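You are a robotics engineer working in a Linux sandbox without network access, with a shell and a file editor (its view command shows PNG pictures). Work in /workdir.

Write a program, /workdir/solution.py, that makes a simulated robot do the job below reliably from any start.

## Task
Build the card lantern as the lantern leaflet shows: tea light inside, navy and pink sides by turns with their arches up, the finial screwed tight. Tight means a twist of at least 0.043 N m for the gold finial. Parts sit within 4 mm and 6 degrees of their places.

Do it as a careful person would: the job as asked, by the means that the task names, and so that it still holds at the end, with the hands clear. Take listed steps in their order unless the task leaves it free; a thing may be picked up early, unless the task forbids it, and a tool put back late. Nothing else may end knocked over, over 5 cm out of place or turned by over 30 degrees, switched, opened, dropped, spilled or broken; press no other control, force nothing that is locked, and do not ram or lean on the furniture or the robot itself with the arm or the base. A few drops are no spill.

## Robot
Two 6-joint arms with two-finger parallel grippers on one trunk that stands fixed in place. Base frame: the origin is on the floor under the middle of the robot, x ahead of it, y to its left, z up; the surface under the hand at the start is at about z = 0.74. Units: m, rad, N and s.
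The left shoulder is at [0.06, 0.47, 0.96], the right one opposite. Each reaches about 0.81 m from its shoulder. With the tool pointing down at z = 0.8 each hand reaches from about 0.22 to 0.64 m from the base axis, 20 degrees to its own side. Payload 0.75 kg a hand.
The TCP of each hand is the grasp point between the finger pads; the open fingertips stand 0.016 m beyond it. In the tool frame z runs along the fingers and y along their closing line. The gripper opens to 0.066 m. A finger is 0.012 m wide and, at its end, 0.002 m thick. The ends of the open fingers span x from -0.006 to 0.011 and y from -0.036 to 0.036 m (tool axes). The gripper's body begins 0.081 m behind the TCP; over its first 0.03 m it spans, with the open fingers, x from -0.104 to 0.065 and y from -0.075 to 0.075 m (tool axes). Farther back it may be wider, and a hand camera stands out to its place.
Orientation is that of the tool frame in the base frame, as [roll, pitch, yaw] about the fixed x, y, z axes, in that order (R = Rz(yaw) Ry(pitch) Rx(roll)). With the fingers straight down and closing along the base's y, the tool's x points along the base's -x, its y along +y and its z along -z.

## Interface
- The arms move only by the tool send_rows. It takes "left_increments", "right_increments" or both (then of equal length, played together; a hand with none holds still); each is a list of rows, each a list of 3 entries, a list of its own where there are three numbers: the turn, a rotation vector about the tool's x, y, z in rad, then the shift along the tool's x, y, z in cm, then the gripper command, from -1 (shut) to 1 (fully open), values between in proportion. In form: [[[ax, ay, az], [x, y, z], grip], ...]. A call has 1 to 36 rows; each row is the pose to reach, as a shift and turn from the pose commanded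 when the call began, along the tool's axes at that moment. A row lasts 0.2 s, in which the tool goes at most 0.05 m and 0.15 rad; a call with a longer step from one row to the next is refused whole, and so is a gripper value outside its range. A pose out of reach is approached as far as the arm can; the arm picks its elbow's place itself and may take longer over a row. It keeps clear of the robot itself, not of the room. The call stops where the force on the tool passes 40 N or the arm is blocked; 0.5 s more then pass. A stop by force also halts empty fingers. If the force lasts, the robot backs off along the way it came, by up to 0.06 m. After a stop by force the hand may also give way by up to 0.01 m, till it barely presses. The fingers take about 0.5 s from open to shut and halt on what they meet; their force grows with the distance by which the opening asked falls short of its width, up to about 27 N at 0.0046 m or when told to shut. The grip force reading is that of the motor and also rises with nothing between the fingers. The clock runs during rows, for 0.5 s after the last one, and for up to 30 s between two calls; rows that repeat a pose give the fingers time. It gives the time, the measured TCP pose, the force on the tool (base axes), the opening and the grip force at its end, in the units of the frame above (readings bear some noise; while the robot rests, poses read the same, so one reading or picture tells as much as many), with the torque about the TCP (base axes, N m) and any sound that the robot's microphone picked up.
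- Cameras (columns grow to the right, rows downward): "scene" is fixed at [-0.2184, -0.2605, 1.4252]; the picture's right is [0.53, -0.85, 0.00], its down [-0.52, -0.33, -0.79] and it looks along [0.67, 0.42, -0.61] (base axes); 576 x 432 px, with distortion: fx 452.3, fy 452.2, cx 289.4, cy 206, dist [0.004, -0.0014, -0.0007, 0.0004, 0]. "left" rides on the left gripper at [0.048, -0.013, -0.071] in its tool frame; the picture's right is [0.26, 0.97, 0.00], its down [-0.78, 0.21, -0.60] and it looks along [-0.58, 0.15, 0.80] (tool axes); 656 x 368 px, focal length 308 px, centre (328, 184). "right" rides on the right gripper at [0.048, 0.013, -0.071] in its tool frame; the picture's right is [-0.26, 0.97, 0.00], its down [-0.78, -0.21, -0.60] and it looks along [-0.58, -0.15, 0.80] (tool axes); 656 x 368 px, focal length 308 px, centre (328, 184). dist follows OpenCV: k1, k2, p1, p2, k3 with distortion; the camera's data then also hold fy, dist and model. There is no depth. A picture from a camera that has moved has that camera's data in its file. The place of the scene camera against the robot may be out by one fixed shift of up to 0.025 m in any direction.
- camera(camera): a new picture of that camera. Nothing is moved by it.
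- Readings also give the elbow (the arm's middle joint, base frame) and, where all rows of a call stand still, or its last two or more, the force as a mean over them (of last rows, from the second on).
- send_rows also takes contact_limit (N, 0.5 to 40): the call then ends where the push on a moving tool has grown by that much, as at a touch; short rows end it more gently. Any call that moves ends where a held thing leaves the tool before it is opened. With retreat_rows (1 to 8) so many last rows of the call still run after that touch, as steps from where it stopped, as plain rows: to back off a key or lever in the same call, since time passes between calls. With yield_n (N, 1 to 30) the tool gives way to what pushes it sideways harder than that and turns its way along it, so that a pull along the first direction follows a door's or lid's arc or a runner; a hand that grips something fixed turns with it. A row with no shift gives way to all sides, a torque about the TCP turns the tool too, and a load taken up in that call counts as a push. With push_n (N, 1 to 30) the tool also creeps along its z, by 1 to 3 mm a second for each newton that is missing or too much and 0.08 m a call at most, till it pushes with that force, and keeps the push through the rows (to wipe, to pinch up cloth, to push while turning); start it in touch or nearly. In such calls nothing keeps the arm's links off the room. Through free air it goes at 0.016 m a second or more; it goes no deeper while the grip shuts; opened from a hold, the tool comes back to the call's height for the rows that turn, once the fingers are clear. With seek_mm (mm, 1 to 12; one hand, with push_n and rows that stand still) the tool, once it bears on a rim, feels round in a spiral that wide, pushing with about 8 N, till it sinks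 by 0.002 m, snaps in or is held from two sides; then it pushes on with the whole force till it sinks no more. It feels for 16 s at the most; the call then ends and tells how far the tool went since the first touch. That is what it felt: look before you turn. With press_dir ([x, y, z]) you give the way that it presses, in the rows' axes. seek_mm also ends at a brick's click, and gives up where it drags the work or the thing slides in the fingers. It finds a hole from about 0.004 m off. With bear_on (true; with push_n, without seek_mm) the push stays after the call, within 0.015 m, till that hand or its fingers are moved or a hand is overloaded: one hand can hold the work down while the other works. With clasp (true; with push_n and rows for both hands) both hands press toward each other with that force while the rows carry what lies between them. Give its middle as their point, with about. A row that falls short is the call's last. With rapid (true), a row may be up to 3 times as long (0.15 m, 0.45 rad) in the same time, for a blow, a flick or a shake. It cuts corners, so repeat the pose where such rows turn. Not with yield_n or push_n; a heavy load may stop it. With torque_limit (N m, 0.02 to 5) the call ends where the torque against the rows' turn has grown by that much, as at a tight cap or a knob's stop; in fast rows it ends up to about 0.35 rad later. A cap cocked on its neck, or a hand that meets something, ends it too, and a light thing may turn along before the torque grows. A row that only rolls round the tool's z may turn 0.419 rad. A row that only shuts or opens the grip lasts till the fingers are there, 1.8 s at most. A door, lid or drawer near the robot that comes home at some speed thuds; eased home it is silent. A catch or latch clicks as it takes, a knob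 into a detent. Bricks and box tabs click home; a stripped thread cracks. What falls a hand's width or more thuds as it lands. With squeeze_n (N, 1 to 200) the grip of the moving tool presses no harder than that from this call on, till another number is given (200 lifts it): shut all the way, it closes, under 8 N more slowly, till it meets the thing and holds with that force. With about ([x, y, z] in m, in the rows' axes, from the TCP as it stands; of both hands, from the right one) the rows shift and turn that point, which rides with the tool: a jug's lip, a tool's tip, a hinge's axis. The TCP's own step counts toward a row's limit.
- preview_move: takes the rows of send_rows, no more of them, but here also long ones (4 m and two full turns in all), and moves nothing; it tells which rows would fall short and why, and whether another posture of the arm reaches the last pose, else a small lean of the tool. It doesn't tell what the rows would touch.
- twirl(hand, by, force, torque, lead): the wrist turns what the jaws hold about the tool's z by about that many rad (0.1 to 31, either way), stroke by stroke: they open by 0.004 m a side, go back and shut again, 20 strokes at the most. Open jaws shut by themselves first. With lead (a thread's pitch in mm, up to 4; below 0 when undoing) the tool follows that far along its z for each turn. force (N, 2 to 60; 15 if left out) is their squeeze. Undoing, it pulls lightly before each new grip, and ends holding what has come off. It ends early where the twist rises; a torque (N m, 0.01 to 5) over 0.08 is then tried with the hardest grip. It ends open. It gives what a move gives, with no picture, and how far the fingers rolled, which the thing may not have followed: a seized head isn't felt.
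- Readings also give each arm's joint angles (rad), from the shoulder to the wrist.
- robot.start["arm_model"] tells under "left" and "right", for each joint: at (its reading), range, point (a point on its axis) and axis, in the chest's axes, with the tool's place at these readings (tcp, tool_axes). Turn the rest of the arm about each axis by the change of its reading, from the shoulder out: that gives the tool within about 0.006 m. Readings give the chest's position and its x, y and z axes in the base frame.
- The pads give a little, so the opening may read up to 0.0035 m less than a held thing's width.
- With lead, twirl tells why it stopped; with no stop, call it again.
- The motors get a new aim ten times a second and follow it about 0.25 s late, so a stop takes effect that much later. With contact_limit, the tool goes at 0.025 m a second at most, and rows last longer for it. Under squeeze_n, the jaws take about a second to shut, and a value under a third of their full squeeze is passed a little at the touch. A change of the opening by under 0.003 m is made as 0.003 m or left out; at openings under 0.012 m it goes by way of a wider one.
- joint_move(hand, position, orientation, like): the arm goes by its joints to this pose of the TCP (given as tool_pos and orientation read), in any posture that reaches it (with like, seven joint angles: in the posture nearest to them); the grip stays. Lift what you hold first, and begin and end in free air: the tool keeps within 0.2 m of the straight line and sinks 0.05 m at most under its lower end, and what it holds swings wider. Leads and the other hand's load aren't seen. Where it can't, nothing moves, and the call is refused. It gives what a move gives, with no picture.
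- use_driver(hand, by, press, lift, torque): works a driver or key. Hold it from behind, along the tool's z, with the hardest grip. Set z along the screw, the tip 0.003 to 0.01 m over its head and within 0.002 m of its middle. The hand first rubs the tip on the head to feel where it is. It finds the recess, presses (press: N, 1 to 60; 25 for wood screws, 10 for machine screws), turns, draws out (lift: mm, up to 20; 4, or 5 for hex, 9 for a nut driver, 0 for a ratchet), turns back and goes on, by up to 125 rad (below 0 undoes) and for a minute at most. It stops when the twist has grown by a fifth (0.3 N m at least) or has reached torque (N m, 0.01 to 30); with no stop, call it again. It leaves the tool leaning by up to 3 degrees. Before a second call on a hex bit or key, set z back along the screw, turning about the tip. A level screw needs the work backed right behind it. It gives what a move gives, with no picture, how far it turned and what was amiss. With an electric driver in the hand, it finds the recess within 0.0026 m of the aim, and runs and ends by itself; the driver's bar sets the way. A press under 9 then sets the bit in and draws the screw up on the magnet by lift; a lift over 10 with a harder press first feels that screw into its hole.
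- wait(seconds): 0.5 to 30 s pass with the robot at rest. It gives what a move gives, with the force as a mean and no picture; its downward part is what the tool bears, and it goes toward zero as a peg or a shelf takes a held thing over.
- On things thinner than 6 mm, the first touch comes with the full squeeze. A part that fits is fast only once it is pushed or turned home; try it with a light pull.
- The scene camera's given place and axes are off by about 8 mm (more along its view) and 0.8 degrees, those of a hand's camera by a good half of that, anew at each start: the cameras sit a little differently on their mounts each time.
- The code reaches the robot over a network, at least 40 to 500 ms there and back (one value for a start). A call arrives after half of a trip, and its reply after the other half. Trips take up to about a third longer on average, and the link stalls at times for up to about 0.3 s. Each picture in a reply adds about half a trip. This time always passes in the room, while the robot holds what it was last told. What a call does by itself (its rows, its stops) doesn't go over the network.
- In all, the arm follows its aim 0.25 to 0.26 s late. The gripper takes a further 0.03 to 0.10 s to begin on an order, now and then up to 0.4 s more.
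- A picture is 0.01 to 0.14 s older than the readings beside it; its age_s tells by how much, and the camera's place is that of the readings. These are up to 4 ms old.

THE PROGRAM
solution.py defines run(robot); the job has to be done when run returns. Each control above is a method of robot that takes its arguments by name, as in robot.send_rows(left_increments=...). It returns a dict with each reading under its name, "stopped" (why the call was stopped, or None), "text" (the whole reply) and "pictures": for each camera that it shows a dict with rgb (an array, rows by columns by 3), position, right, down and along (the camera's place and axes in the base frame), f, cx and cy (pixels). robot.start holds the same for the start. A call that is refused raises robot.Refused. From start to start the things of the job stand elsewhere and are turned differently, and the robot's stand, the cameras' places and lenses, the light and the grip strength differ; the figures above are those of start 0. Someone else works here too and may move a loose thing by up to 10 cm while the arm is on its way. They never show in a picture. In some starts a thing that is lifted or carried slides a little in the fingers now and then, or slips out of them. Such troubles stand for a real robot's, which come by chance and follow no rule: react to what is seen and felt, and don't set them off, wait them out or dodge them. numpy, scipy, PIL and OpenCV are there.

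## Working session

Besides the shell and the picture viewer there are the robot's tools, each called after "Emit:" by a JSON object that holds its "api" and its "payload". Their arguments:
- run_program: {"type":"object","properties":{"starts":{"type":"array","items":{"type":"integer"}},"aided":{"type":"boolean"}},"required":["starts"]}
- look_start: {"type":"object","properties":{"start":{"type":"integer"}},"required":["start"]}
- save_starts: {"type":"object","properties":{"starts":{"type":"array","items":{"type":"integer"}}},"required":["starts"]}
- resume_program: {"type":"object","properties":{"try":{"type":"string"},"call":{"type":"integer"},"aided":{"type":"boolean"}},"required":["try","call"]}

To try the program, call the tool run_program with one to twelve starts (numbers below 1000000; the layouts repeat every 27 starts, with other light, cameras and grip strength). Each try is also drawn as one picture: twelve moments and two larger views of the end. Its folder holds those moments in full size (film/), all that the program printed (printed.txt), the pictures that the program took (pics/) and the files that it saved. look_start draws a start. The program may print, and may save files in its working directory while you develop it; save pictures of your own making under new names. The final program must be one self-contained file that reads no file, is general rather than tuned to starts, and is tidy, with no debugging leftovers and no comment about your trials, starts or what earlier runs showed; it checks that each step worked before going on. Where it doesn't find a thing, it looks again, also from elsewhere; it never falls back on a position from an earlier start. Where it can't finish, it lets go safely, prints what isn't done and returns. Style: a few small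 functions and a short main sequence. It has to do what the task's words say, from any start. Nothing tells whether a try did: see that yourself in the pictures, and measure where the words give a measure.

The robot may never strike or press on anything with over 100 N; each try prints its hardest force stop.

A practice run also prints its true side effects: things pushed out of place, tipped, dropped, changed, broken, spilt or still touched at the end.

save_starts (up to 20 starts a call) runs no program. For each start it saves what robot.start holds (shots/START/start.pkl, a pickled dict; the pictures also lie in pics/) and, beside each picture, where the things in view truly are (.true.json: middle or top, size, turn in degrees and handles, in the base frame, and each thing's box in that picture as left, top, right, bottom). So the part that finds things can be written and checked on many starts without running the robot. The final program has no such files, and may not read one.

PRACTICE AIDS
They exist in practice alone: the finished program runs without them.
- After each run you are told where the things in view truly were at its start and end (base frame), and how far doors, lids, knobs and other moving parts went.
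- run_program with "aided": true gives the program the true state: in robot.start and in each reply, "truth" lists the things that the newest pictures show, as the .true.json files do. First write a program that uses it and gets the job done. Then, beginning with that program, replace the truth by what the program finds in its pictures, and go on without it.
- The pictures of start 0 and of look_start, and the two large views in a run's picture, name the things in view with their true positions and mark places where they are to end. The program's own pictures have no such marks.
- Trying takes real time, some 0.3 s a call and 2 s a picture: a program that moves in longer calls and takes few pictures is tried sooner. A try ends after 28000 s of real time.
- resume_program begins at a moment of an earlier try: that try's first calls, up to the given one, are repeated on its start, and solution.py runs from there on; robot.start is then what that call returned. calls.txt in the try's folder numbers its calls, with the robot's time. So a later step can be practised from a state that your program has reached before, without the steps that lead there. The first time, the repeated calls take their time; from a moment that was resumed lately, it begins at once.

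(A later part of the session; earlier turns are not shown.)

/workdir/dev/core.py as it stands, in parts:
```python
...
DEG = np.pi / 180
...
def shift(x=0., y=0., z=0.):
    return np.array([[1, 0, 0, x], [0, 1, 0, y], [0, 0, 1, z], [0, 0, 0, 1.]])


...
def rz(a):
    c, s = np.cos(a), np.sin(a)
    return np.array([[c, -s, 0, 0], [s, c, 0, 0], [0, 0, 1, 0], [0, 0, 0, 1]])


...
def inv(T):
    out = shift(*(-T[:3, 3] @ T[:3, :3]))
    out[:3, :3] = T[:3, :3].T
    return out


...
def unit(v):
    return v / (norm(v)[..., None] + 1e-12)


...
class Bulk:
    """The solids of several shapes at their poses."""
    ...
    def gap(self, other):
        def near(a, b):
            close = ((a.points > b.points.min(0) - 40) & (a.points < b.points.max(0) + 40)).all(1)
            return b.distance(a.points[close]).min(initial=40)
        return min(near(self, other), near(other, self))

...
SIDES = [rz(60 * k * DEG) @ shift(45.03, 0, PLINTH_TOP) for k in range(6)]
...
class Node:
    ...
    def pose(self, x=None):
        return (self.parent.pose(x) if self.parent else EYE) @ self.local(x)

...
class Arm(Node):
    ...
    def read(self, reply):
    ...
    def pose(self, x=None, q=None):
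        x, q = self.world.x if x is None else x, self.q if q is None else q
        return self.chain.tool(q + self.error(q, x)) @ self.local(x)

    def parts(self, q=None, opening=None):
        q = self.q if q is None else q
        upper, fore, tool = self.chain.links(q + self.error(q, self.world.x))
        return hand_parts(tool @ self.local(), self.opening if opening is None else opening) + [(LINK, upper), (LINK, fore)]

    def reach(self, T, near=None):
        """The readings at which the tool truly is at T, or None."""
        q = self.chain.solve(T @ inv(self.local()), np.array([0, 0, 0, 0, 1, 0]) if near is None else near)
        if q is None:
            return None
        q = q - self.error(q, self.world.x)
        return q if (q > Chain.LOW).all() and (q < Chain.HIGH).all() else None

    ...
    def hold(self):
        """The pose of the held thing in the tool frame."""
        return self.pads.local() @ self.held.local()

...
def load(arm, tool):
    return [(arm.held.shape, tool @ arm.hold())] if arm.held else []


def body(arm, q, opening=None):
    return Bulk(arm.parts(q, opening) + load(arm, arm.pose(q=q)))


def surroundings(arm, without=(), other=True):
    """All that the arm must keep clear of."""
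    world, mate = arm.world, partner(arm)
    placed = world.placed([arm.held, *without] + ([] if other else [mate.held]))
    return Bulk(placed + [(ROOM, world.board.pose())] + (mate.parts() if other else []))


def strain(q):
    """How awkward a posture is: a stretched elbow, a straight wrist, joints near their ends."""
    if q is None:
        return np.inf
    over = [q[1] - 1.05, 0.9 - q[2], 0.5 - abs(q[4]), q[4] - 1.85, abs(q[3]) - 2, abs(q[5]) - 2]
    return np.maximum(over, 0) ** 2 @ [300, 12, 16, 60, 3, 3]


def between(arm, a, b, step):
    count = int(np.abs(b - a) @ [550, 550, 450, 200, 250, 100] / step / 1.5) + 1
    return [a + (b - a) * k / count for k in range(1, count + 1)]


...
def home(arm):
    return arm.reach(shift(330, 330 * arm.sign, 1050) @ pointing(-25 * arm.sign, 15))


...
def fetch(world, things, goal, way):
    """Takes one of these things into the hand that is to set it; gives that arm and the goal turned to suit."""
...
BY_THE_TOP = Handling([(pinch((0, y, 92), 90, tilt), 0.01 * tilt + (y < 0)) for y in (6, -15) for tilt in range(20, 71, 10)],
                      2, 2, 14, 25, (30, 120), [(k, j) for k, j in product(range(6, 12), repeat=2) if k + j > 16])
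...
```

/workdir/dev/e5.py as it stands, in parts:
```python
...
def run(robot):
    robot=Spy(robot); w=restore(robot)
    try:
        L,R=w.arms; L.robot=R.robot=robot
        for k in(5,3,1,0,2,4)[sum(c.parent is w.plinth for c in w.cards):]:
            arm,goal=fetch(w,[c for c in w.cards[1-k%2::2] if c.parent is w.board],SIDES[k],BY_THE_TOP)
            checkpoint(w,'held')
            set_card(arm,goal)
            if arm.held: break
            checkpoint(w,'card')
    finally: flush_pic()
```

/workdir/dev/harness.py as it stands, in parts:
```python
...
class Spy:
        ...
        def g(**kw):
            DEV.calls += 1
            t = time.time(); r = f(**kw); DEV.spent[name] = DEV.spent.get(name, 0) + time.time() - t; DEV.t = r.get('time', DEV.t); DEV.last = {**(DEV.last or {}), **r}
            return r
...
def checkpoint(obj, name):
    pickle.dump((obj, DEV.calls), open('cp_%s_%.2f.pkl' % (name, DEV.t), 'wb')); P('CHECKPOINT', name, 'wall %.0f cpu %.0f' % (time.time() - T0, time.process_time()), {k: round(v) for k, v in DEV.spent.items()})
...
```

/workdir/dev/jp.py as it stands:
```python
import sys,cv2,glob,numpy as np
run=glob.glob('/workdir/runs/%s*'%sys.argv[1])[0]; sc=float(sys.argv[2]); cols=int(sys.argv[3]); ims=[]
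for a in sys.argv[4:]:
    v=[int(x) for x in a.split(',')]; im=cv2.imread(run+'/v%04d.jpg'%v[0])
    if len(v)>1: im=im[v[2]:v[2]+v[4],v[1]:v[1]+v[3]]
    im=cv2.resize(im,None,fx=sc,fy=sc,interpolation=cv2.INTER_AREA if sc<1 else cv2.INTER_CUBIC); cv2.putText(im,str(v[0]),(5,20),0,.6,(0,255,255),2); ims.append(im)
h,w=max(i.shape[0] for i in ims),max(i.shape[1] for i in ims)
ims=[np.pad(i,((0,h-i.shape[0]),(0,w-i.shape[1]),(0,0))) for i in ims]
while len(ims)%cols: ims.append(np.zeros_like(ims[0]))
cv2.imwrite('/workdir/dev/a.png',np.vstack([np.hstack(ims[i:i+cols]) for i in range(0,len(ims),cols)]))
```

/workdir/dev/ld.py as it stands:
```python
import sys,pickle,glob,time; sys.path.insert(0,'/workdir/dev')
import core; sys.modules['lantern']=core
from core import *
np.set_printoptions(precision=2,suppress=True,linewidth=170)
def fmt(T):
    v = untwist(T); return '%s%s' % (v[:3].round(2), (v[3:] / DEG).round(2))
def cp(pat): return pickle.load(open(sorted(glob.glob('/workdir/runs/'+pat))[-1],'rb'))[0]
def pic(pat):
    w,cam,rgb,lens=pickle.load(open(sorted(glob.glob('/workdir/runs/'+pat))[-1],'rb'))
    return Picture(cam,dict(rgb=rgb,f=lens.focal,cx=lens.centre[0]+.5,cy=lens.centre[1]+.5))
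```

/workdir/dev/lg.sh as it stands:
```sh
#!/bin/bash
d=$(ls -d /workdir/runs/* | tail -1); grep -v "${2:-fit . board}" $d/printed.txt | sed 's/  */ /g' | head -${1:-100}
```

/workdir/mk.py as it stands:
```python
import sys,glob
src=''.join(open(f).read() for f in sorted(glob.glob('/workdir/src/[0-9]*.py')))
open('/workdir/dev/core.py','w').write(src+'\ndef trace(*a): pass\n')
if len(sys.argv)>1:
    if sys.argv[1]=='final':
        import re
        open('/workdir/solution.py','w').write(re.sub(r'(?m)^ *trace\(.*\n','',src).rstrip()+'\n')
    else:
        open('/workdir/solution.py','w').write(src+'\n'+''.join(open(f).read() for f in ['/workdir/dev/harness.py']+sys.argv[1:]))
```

```bash
cd /workdir/dev && cat > t8.py <<'EOF'
from ld import *
w=cp('029*/cp_held*'); L,R=w.arms; L.q=home(L)
goal=SIDES[0]
for Y in(22,0,-22):
    T=w.plinth.pose()@goal@shift(0,16,122)@rz(Y*DEG)@shift(0,-23,0)
    q=R.reach(T@inv(R.hold())); print(Y,q,strain(q))
room=surroundings(R)
print(R.q,room.gap(body(R,R.q)),room.gap(body(R,q)))
for p in between(R,R.q,q,14): print('%.0f'%room.gap(body(R,p)),end=' ')
print()
for qq in(R.q,q):
  T=R.pose(q=qq); back = unit((R.chain.shoulder - T[:3, 3]) * [1, 1, 0])
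  for up, far in ((60, 0), (50, 50), (130, 0), (130, 60), (20, 120), (130, 130), (220, 130)):
    via = R.reach(shift(*(far * back + [0, 0, up])) @ T, qq)
    print(up,far,via,via is not None and ['%.0f'%room.gap(body(R,p)) for p in between(R,qq,via,14)])
EOF
python t8.py
```

```text
22 None inf
0 [ 0.53  0.87  0.88  1.3   1.   -1.53] 0.004092311746601782
-22 [ 0.63  0.64  1.31  1.57  0.5  -1.7 ] 8.502622694693547e-05
[ 0.18  0.71  1.63  1.49  1.19 -2.29] -0.8111267 14.962158
-3 -6 -7 -7 -5 -2 -1 2 5 1 -4 -9 -6 -2 -2 1 5 7 12 16 19 17 11 6 4 1 -2 -4 -5 -1 5 10 15 
60 0 [ 0.18  0.58  1.63  1.43  1.2  -2.15] ['-2', '-0', '0', '1', '1']
50 50 [ 0.14  0.49  1.85  1.46  1.22 -2.29] ['-3', '-6', '-2', '2', '6', '10', '13', '17', '21', '25', '28', '32', '35']
130 0 [ 0.18  0.46  1.57  1.37  1.24 -1.96] ['-3', '1', '3', '4', '4', '5', '5', '5', '5', '7', '17', '28']
130 60 [ 0.13  0.3   1.83  1.38  1.26 -2.08] ['-2', '-1', '2', '3', '5', '7', '9', '11', '13', '15', '17', '20', '22', '25', '28', '31', '34', '37', '40', '40']
20 120 [ 0.06  0.43  2.12  1.47  1.24 -2.52] ['-4', '-7', '-3', '2', '6', '10', '14', '18', '21', '24', '28', '31', '35', '38', '37', '32', '31', '32', '33', '33', '31', '30', '31']
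130 130 [ 0.05  0.13  2.09  1.36  1.31 -2.18] ['-3', '-4', '-0', '4', '9', '11', '14', '16', '19', '22', '25', '28', '31', '34', '37', '40', '40', '40', '40', '40', '40', '40', '40', '40', '40', '40', '40', '40', '40', '40', '40', '40']
220 130 [ 0.05 -0.02  1.94  1.3   1.39 -1.89] ['-1', '-1', '0', '1', '3', '4', '6', '7', '9', '11', '13', '15', '17', '20', '22', '25', '27', '30', '34', '40', '40', '40', '40', '40', '40', '40', '40', '40', '40', '40', '40', '40', '40', '40', '40', '40']
60 0 [ 0.63  0.58  1.22  1.29  0.52 -1.37] ['22', '28', '35', '40', '40', '40', '40', '40', '40']
50 50 [ 0.62  0.42  1.52  1.54  0.51 -1.67] ['20', '24', '28', '33', '37', '40', '40', '40', '40', '40', '40', '40']
130 0 [ 0.63  0.54  1.04  0.99  0.62 -1.02] ['22', '29', '36', '40', '40', '40', '40', '40', '40', '40', '40', '40', '40', '40', '40', '40', '40', '40', '40']
130 60 [ 0.61  0.32  1.4   1.18  0.57 -1.25] ['23', '31', '39', '40', '40', '40', '40', '40', '40', '40', '40', '40', '40', '40', '40', '40', '40', '40']
20 120 [ 0.59  0.26  1.88  1.87  0.56 -2.06] ['16', '17', '18', '19', '20', '21', '22', '23', '24', '25', '25', '26', '27', '28', '28', '29', '30', '30', '31', '31', '32', '32', '33', '33', '33', '34', '34', '34', '35']
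130 130 [ 0.58  0.09  1.72  1.33  0.56 -1.43] ['21', '26', '32', '37', '40', '40', '40', '40', '40', '40', '40', '40', '40', '40', '40', '40', '40', '40', '40', '40', '40', '40', '40', '40', '40', '40', '40', '40', '40']
220 130 [ 0.58  0.06  1.45  0.96  0.7  -0.98] ['23', '32', '40', '40', '40', '40', '40', '40', '40', '40', '40', '40', '40', '40', '40', '40', '40', '40', '40', '40', '40', '40', '40', '40', '40', '40', '40', '40', '40', '40', '40', '40']
```

```bash
cd /workdir/dev && cat > t8.py <<'EOF'
from ld import *
w=cp('029*/cp_held*'); L,R=w.arms; L.q=home(L)
print(R.held.name,fmt(R.held.pose()))
for n,p in zip('palm f1 f2 upper fore load'.split(),R.parts()+load(R,R.pose())):
    print(n,[(t.name,round(float(g),1)) for t in w.things for g in [Bulk([p]).gap(Bulk([(t.shape,t.pose())]))] if g<15])
EOF
python t8.py
```

```text
card1 [ 516.96 -195.68  776.92][-0.05 -2.6  -0.42]
palm []
f1 [('card1', -0.8), ('card5', -0.8)]
f2 [('card1', -0.8), ('card5', -0.8)]
upper []
fore []
load [('board', 9.8), ('card1', -0.0), ('card5', -0.8)]
```

```bash
cd /workdir && rm runs/029*/cp_* && python - <<'EOF'
def sub(f,a,b):
    s=open(f).read(); assert s.count(a)==1,(f,a,s.count(a)); open(f,'w').write(s.replace(a,b))
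sub('dev/e5.py',"""            arm,goal=fetch(w,[c for c in w.cards[1-k%2::2] if c.parent is w.board],SIDES[k],BY_THE_TOP)
            checkpoint(w,'held')
""","""            if L.held or R.held:
                arm=L if L.held else R; goal=min((SIDES[k]@t for t in BY_THE_TOP.turns),key=lambda g:strain(arm.reach(w.plinth.pose()@g@shift(z=60)@inv(arm.hold()))))
            else:
                arm,goal=fetch(w,[c for c in w.cards[1-k%2::2] if c.parent is w.board],SIDES[k],BY_THE_TOP)
                checkpoint(w,'held')
""")
EOF
python mk.py dev/e0.py dev/e5.py
```

```text
(no output)
```

Emit:
{"api": "resume_program", "payload": {"try": "028_start0", "call": 244}}

```text
start 0: the program ran to its end; ended at 772 s after 90 calls; force stops 0; side effects: none; picture: runs/030_start0/film.png
truly, at the start (base frame, m): grooved post middle [0.518, 0.171, 0.81], turned -60.0 degrees; grooved post middle [0.518, 0.223, 0.81], turned -60.0 degrees; grooved post middle [0.518, 0.275, 0.81], turned -60.0 degrees; grooved post middle [0.576, 0.171, 0.81], turned -60.0 degrees; grooved post middle [0.576, 0.223, 0.81], turned -60.0 degrees; grooved post middle [0.576, 0.275, 0.81], turned -60.0 degrees; navy star side middle [0.514, -0.12, 0.8], turned -90.0 degrees; pink flower side middle [0.514, -0.196, 0.8], turned -90.0 degrees; navy star side middle [0.514, -0.272, 0.8], turned -90.0 degrees; pink flower side middle [0.58, -0.12, 0.8], turned -90.0 degrees; navy star side middle [0.58, -0.196, 0.8], turned -90.0 degrees; pink flower side middle [0.58, -0.272, 0.8], turned -90.0 degrees; battery tea light middle [0.365, 0.052, 0.768], turned -90.0 degrees; crown ring middle [0.385, 0.215, 0.762], turned -90.0 degrees; lantern roof middle [0.347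, -0.183, 0.78], turned 177.0 degrees; gold finial middle [0.394, -0.042, 0.761], turned 132.0 degrees
truly, at the end (base frame, m): grooved post middle [0.552, -0.017, 0.815], turned -151.0 degrees; grooved post middle [0.459, -0.014, 0.815], turned -151.0 degrees; grooved post middle [0.506, -0.042, 0.815], turned -91.0 degrees; grooved post middle [0.507, 0.063, 0.814], turned -151.0 degrees; grooved post middle [0.458, 0.036, 0.815], turned 29.0 degrees; grooved post middle [0.551, 0.037, 0.815], turned -90.0 degrees; navy star side middle [0.528, -0.031, 0.818], turned -149.0 degrees; pink flower side middle [0.482, 0.05, 0.818], turned -151.0 degrees; navy star side middle [0.459, 0.012, 0.818], turned -92.0 degrees; pink flower side middle [0.484, -0.032, 0.837], turned -30.0 degrees; navy star side middle [0.528, 0.049, 0.818], turned -31.0 degrees; pink flower side middle [0.551, 0.01, 0.818], turned -89.0 degrees; crown ring middle [0.385, 0.215, 0.762], turned -90.0 degrees; lantern roof middle [0.347, -0.183, 0.78], turned 177.0 degrees; gold finial middle [0.394, -0.042, 0.761], turned 132.0 degrees; lantern plinth middle [0.505, 0.01, 0.759], turned -91.0 degrees
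plinth 0.84 m0 [ 0.03 -0.05 -0.03][ 0.   -0.   -0.02]
[324 754s]   fit r card3 0.73 m1 [-0.1  -0.05  0.23][0.04 0.02 0.06]
[324 754s]   fit r post2 0.87 m5 [-0.12 -0.04  0.03][-0.13  2.71  0.33]
[324 754s]   fit r post1 0.78 m8 [ 0.01 -0.01  0.03][-1.71  3.3  -0.36]
[324 754s] back A [-1.23 24.13 98.36] gA [-0.14 21.73] B [ -1.03 -21.87  97.98] gB [  0.45 -21.57] rot [0.47 0.19 0.25] pl [ 2.97  1.14 -1.13]
[326 758s]   fit r board 0.59 m0 [ 0.04  0.   -0.  ][-0.   -0.   -0.01]
[326 758s]   fit r plinth 0.85 m1 [-0.04  0.4  -0.01][-0.02 -0.02 -0.02]
[326 758s]   fit r card3 0.77 m1 [-0.16  0.31  0.11][ 0.11 -0.04 -0.04]
[326 758s]   fit r post2 0.88 m1 [-0.   -0.    0.03][-0.38 -1.09  0.03]
[326 758s]   fit r post1 0.78 m1 [-0.15  0.13 -0.02][ 0.76 -0.1   0.35]
[326 758s] down A [ 0.97 26.38 76.41] gA [ 0.45 23.17] B [  0.87 -19.62  75.88] gB [  0.07 -20.19] rot [ 0.65  0.09 -0.13] pl [ 2.86  1.54 -1.13]
[328 763s]   fit r board 0.76 m0 [ 0.03 -0.   -0.  ][-0.   -0.   -0.01]
[328 763s]   fit r plinth 0.88 m0 [ 0.01 -0.15 -0.04][-0.03  0.    0.04]
[328 763s]   fit r card3 0.79 m3 [ 0.17 -0.86 -0.14][-0.23 -0.05  0.07]
[328 763s]   fit r post2 0.87 m0 [0.04 0.03 0.04][-0.15 -0.24  0.22]
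[328 763s]   fit r post1 0.81 m0 [-0.03  0.01 -0.01][-0.12  0.13 -0.33]
[328 763s] down A [ 0.19 25.42 53.73] gA [ 0.5  22.65] B [  0.37 -20.58  53.4 ] gB [  0.07 -20.37] rot [0.42 0.02 0.22] pl [ 2.85  1.44 -1.09]
[330 767s]   fit r board 0.70 m0 [ 0.03 -0.   -0.  ][-0.   -0.   -0.01]
[330 767s]   fit r plinth 0.88 m0 [ 0.11 -0.17 -0.02][-0.01 -0.   -0.02]
[330 767s]   fit r card3 0.80 m3 [-0.28  0.47 -0.3 ][0.09 0.07 0.03]
[330 767s]   fit r post2 0.90 m2 [0.09 0.03 0.05][-0.17 -1.71 -0.08]
[330 767s]   fit r post1 0.72 m1 [ 0.06  0.01 -0.  ][ 0.31 -0.57  0.59]
[330 767s] down A [ 0.71 26.17 33.49] gA [ 0.46 23.22] B [  0.54 -19.83  32.93] gB [  0.33 -19.89] rot [ 0.69 -0.15 -0.22] pl [ 2.91  1.26 -1.12]
[334 772s]   fit r board 0.68 m0 [ 0.03 -0.   -0.  ][-0.   -0.   -0.01]
[334 772s]   fit r plinth 0.86 m3 [ 0.39 -0.15 -0.06][-0.   -0.02  0.38]
[334 772s]   fit r card3 0.78 m15 [ 0.14  1.07 18.6 ][-2.03  1.09  1.57]
[334 772s]   fit r post2 0.91 m2 [-0.16 -0.06  0.07][-0.34  0.97  0.19]
[334 772s]   fit r post1 0.78 m2 [0.16 0.03 0.02][-1.49  1.07 -0.43]
[334 772s] free A [-0.69 23.7  17.63] gA [ 0.37 21.71] B [  0.65 -22.25  19.26] gB [ -0.01 -21.19] rot [-2.05  0.96  1.65] pl [ 3.25  0.99 -0.64]
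[334 772s] CHECKPOINT card wall 359 cpu 27 {'send_rows': 306, 'camera': 22}
```

```bash
cd /workdir; dev/lg.sh 200 "  fit"
```

```text
[244 575s] restored /workdir/runs/028_start0/cp_held_575.70.pkl 0.01400000000000091
[244 575s] outward 1 swing -1
[246 583s] station left [-0.53 0.43 1.63 -0.65 0.67 1.07] 5.406510367301048
[248 589s] hover A [ 0.46 16.45 127.89] gA [-0.03 20.35] B [-17.07 -26.08 127.72] gB [ -0.24 -20.6 ] rot [ 0.19 -0.14 -22.4 ] pl [ 2.72 2.27 -1.16]
[250 593s] low A [ 1.51 15.34 94.92] gA [-0.07 20.54] B [-16. -27.19 94.74] gB [ -0.39 -20.3 ] rot [ 0.28 0.21 -22.38] pl [ 2.62 2.18 -1.12]
[252 597s] sweep A [-1.13 24.24 92.15] gA [-1.06 22.37] B [-18.71 -18.27 92.51] gB [ -0.32 -20.5 ] rot [ -0.46 -0.01 -22.47] pl [ 2.97 2.31 -1.03]
[254 600s] shut A [ 0.42 29.04 95.24] gA [ 0.28 25.55] B [ 0.46 -16.96 94.74] gB [ -0.05 -20.57] rot [0.63 0.42 0.06] pl [ 2.87 2.02 -1.33]
[256 602s] back A [ 1.68 22.98 91.61] gA [ 0.92 20.78] B [ 1.11 -23.02 91.91] gB [ 0.1 -20.83] rot [-0.37 0.21 -0.71] pl [ 2.75 2.06 -1.05]
[258 606s] down A [-0.06 22.51 73.05] gA [-0.02 20.34] B [ -0.12 -23.49 73.06] gB [ -0.42 -20.45] rot [-0.02 0.06 -0.07] pl [ 2.89 1.96 -1.05]
[260 611s] down A [ 0.17 23.11 50.27] gA [ 0.25 20.71] B [ -0.02 -22.89 50.28] gB [ 0.28 -21.42] rot [-0.01 0.28 -0.24] pl [ 2.86 1.99 -1.01]
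[262 615s] down A [-0.15 23.71 30.31] gA [-0. 21.22] B [ -0.39 -22.28 29.93] gB [ 0.41 -22.23] rot [ 0.47 0.32 -0.29] pl [ 2.8 2.39 -0.99]
[266 620s] free A [-0.71 22.9 -0.89] gA [ 0.25 20.16] B [ 0.73 -23.07 -0.04] gB [ -0.06 -20.98] rot [-1.06 -0.43 1.79] pl [ 2.84 2.32 -0.96]
[266 620s] CHECKPOINT card wall 95 cpu 7 {'send_rows': 78, 'camera': 6}
[266 620s] PLAN 1.0 card1 right [-0. 1. 96.] az 89 tilt 50 -> right [-0. 1. 96.] az 30 tilt 50
[271 630s] grab card1 0.5
[272 632s] CHECKPOINT held wall 112 cpu 9 {'send_rows': 93, 'camera': 7}
[272 632s] outward -1 swing 1
[273 640s] station left [-0.44 0.74 1.16 -0.69 1.24 1.67] 3.6386948929712535
[275 644s] hover A [ -0.63 15.63 120.12] gA [-0.19 20.5 ] B [ 17.14 -26.8 120.17] gB [ -0.69 -19.56] rot [ 0. -0.33 22.72] pl [ 2.76 1.65 -1.17]
[277 647s] low A [-1.21 15.96 94.65] gA [ 0.03 20.43] B [ 16.15 -26.64 94.65] gB [ -0.19 -19.93] rot [-0.01 0.03 22.17] pl [ 2.61 1.71 -1.24]
[279 651s] sweep A [ 1.41 25.54 95.37] gA [ 5.6 21.5] B [ 18.58 -17.13 95.47] gB [ -0.3 -19.91] rot [-0.13 0.01 21.92] pl [ 2.89 1.71 -1.23]
[281 654s] shut A [ 0.44 28.44 94.54] gA [ 1.26 24.89] B [ 0.23 -17.56 94.38] gB [ -0.4 -19.92] rot [ 0.2 0.02 -0.27] pl [ 2.9 1.71 -1.21]
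[283 657s] back A [-0.23 24.77 96.38] gA [-1.06 22.3 ] B [ -0.33 -21.23 96.26] gB [ -0.74 -20.27] rot [ 0.15 -0.03 -0.13] pl [ 2.59 1.57 -1.25]
[285 661s] down A [-0.54 24.2 74.98] gA [-0.89 21.81] B [ -0.73 -21.79 74.57] gB [ -1.06 -20.34] rot [ 0.51 0.18 -0.23] pl [ 2.62 1.7 -1.24]
[287 666s] down A [-0.45 24.37 51.75] gA [-0.53 21.6 ] B [ -0.43 -21.63 51.36] gB [ -0.81 -19.79] rot [0.49 0.26 0.03] pl [ 2.72 1.71 -1.24]
[289 670s] down A [-0.74 23.63 30.69] gA [-1.07 20.95] B [ -0.77 -22.37 30.34] gB [ -1.04 -20.15] rot [ 0.44 -0.15 -0.04] pl [ 2.82 1.85 -1.31]
[293 675s] free A [-0.32 23.11 -0.02] gA [-0.15 20.63] B [ 0.71 -22.88 -0.17] gB [ -0.22 -20.2 ] rot [0.18 0.14 1.29] pl [ 2.95 1.88 -1.2 ]
[293 675s] CHECKPOINT card wall 201 cpu 15 {'send_rows': 169, 'camera': 14}
[293 675s] PLAN 5.0 card3 right [ -0. -20. 96.] az 89 tilt 50 -> left [ -0. -19. 97.] az -30 tilt 40
[299 690s] grab card3 0.5
[302 708s] station left [-0.59 -0.17 2.01 -0.64 1.01 1.2 ] 1.0569373510953033
[309 721s] grab card3 0.5
[311 724s] CHECKPOINT held wall 265 cpu 21 {'send_rows': 224, 'camera': 15}
[311 724s] outward 1 swing -1
[314 734s] station right [ 0.49 0.78 1.09 0.67 1.24 -1.58] 4.397799843547701
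[316 741s] hover A [ -0.59 14.67 122.32] gA [ 0.33 21.11] B [-18.22 -27.82 122.39] gB [ 0.07 -19.62] rot [ -0.12 -0.11 -22.53] pl [ 2.49 0.82 -1.13]
[318 744s] low A [ 0.81 13.1 91.03] gA [ 0.08 20.81] B [-16.36 -29.57 91.42] gB [ -0.3 -20.32] rot [ -0.47 0.11 -21.93] pl [ 3.01 1.32 -1.11]
[320 748s] sweep A [-0.56 26.78 96.33] gA [-1.03 24.82] B [-17.98 -15.79 96.14] gB [ -0.11 -19.98] rot [ 0.23 -0.08 -22.25] pl [ 2.91 1.23 -1.08]
[322 752s] shut A [ 1.5 30.56 97.11] gA [-0.23 26.87] B [ 1.44 -15.44 96.57] gB [ 4.38 -15.47] rot [ 0.67 -0.11 -0.07] pl [ 2.98 1.23 -1.12]
[324 754s] back A [-1.23 24.13 98.36] gA [-0.14 21.73] B [ -1.03 -21.87 97.98] gB [ 0.45 -21.57] rot [0.47 0.19 0.25] pl [ 2.97 1.14 -1.13]
[326 758s] down A [ 0.97 26.38 76.41] gA [ 0.45 23.17] B [ 0.87 -19.62 75.88] gB [ 0.07 -20.19] rot [ 0.65 0.09 -0.13] pl [ 2.86 1.54 -1.13]
[328 763s] down A [ 0.19 25.42 53.73] gA [ 0.5 22.65] B [ 0.37 -20.58 53.4 ] gB [ 0.07 -20.37] rot [0.42 0.02 0.22] pl [ 2.85 1.44 -1.09]
[330 767s] down A [ 0.71 26.17 33.49] gA [ 0.46 23.22] B [ 0.54 -19.83 32.93] gB [ 0.33 -19.89] rot [ 0.69 -0.15 -0.22] pl [ 2.91 1.26 -1.12]
[334 772s] free A [-0.69 23.7 17.63] gA [ 0.37 21.71] B [ 0.65 -22.25 19.26] gB [ -0.01 -21.19] rot [-2.05 0.96 1.65] pl [ 3.25 0.99 -0.64]
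[334 772s] CHECKPOINT card wall 359 cpu 27 {'send_rows': 306, 'camera': 22}
```

```bash
cd /workdir && python dev/jp.py 030 0.7 2 293 316 322 326 330 334
```

```text
(no output)
```

View /workdir/dev/a.png

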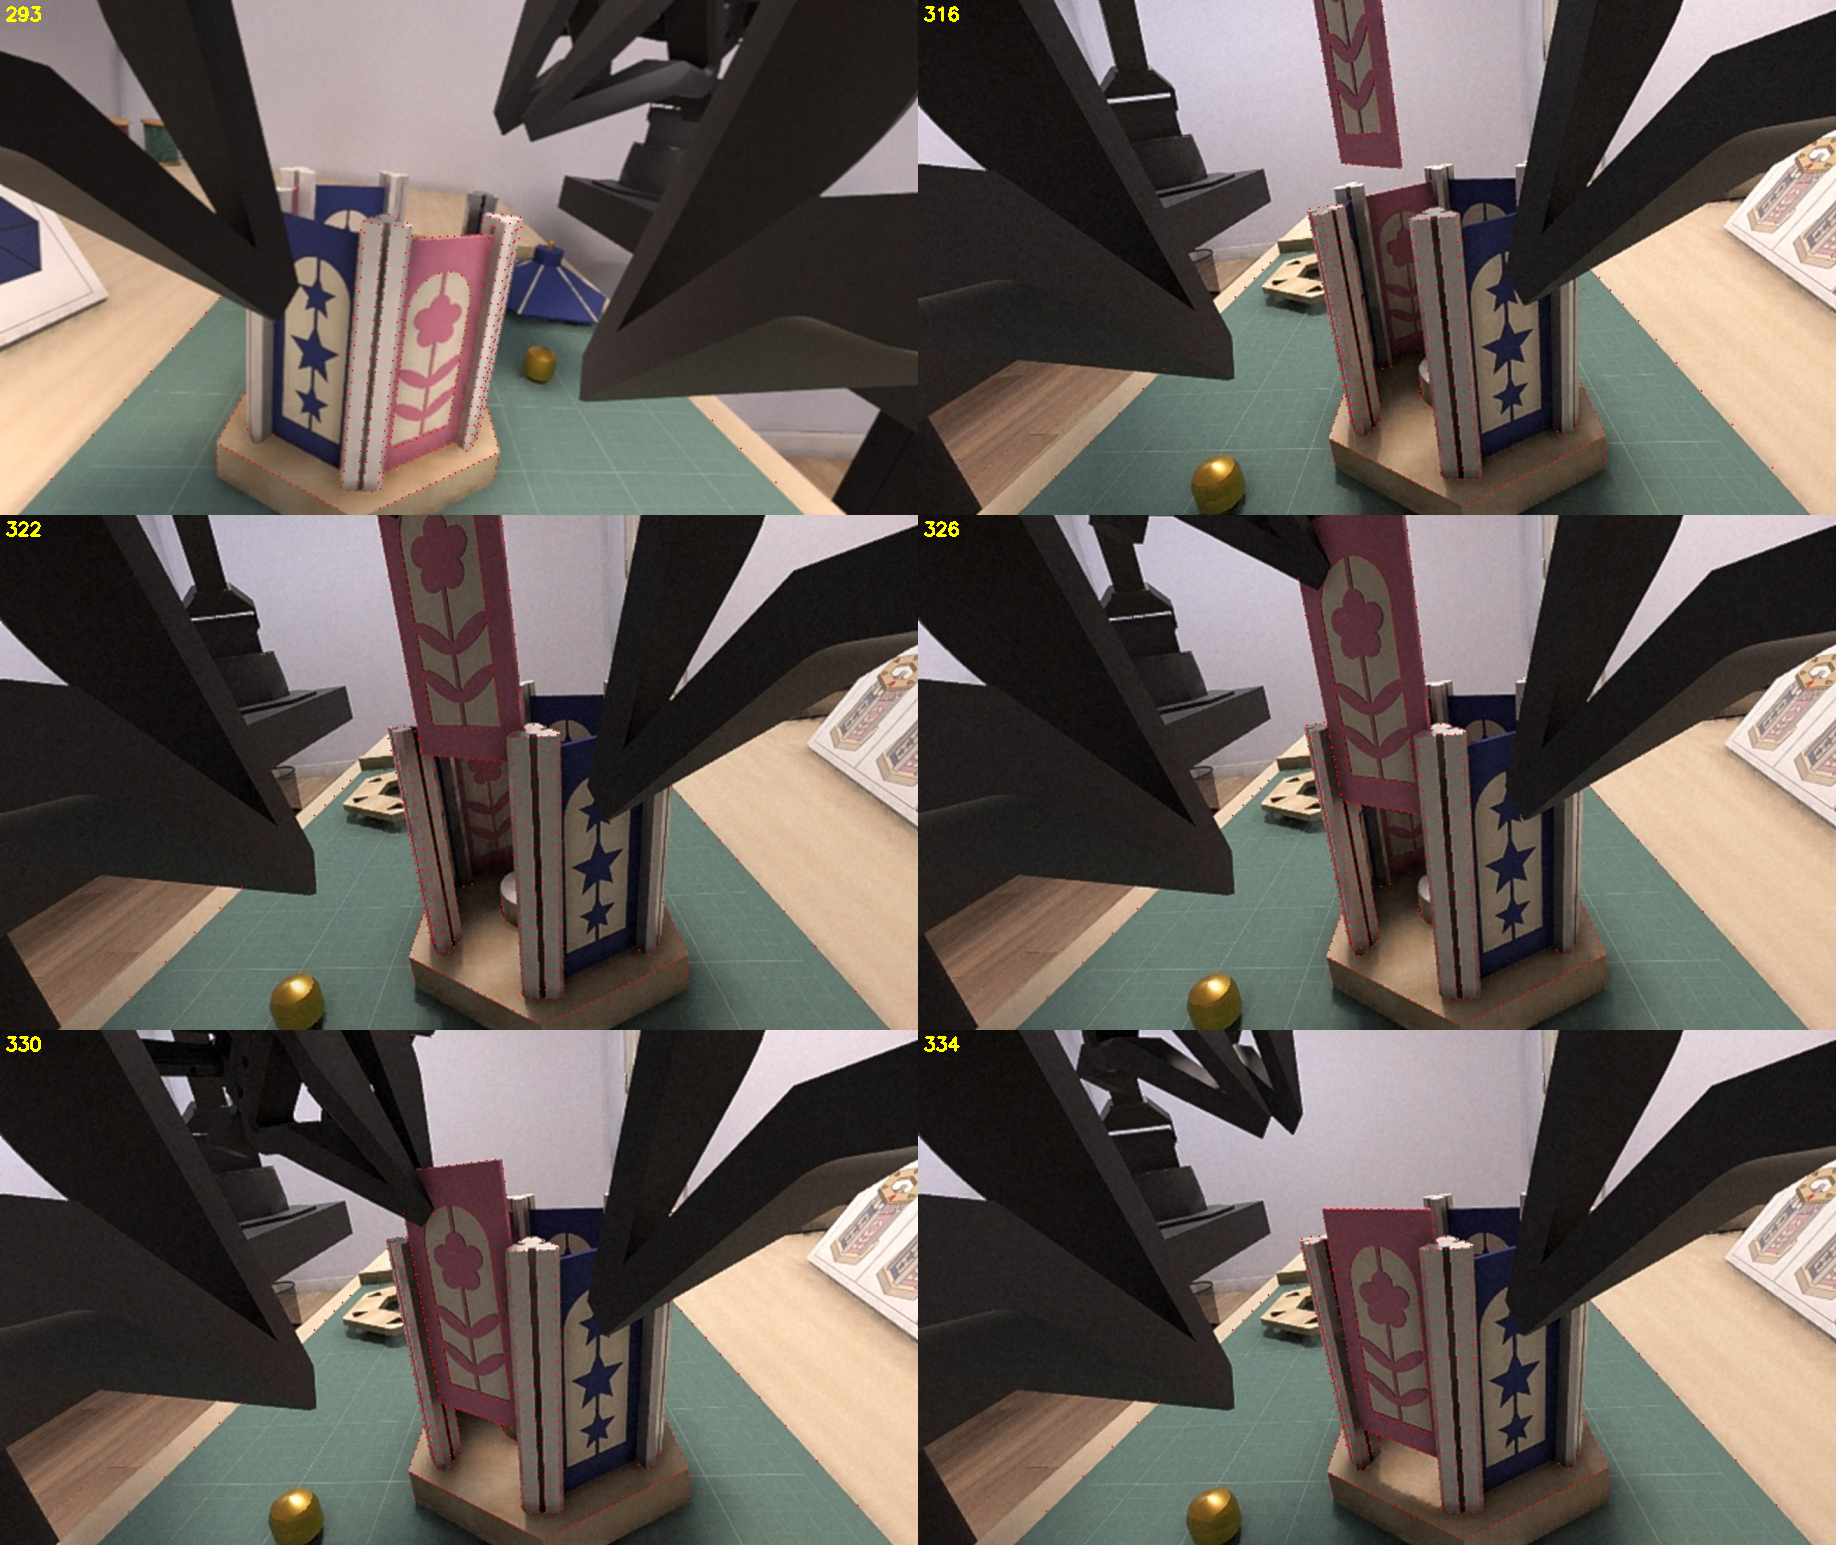

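```bash
cd /workdir && python dev/jp.py 026 0.7 2 150 152
```

```text
(no output)
```

View /workdir/dev/a.png

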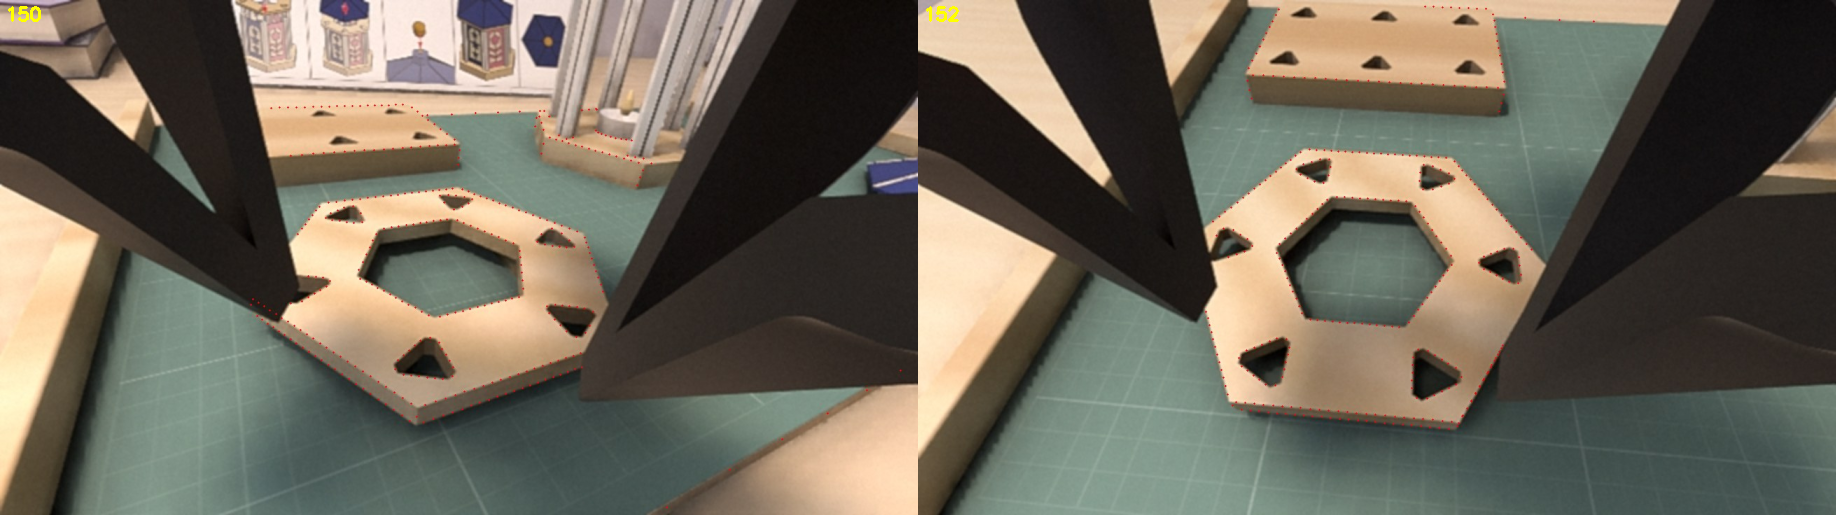

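```bash
cd /workdir && python dev/jp.py 026 4 2 158,250,110,240,130 162,270,160,240,130 160,200,60,240,130 && cp dev/a.png dev/b.png && python dev/jp.py 030 4 1 316,440,330,240,130 && python -c "
import cv2
b=cv2.imread('dev/b.png');a=cv2.imread('dev/a.png');b[520:,960:]=a;cv2.imwrite('dev/a.png',b)"
```

```text
(no output)
```

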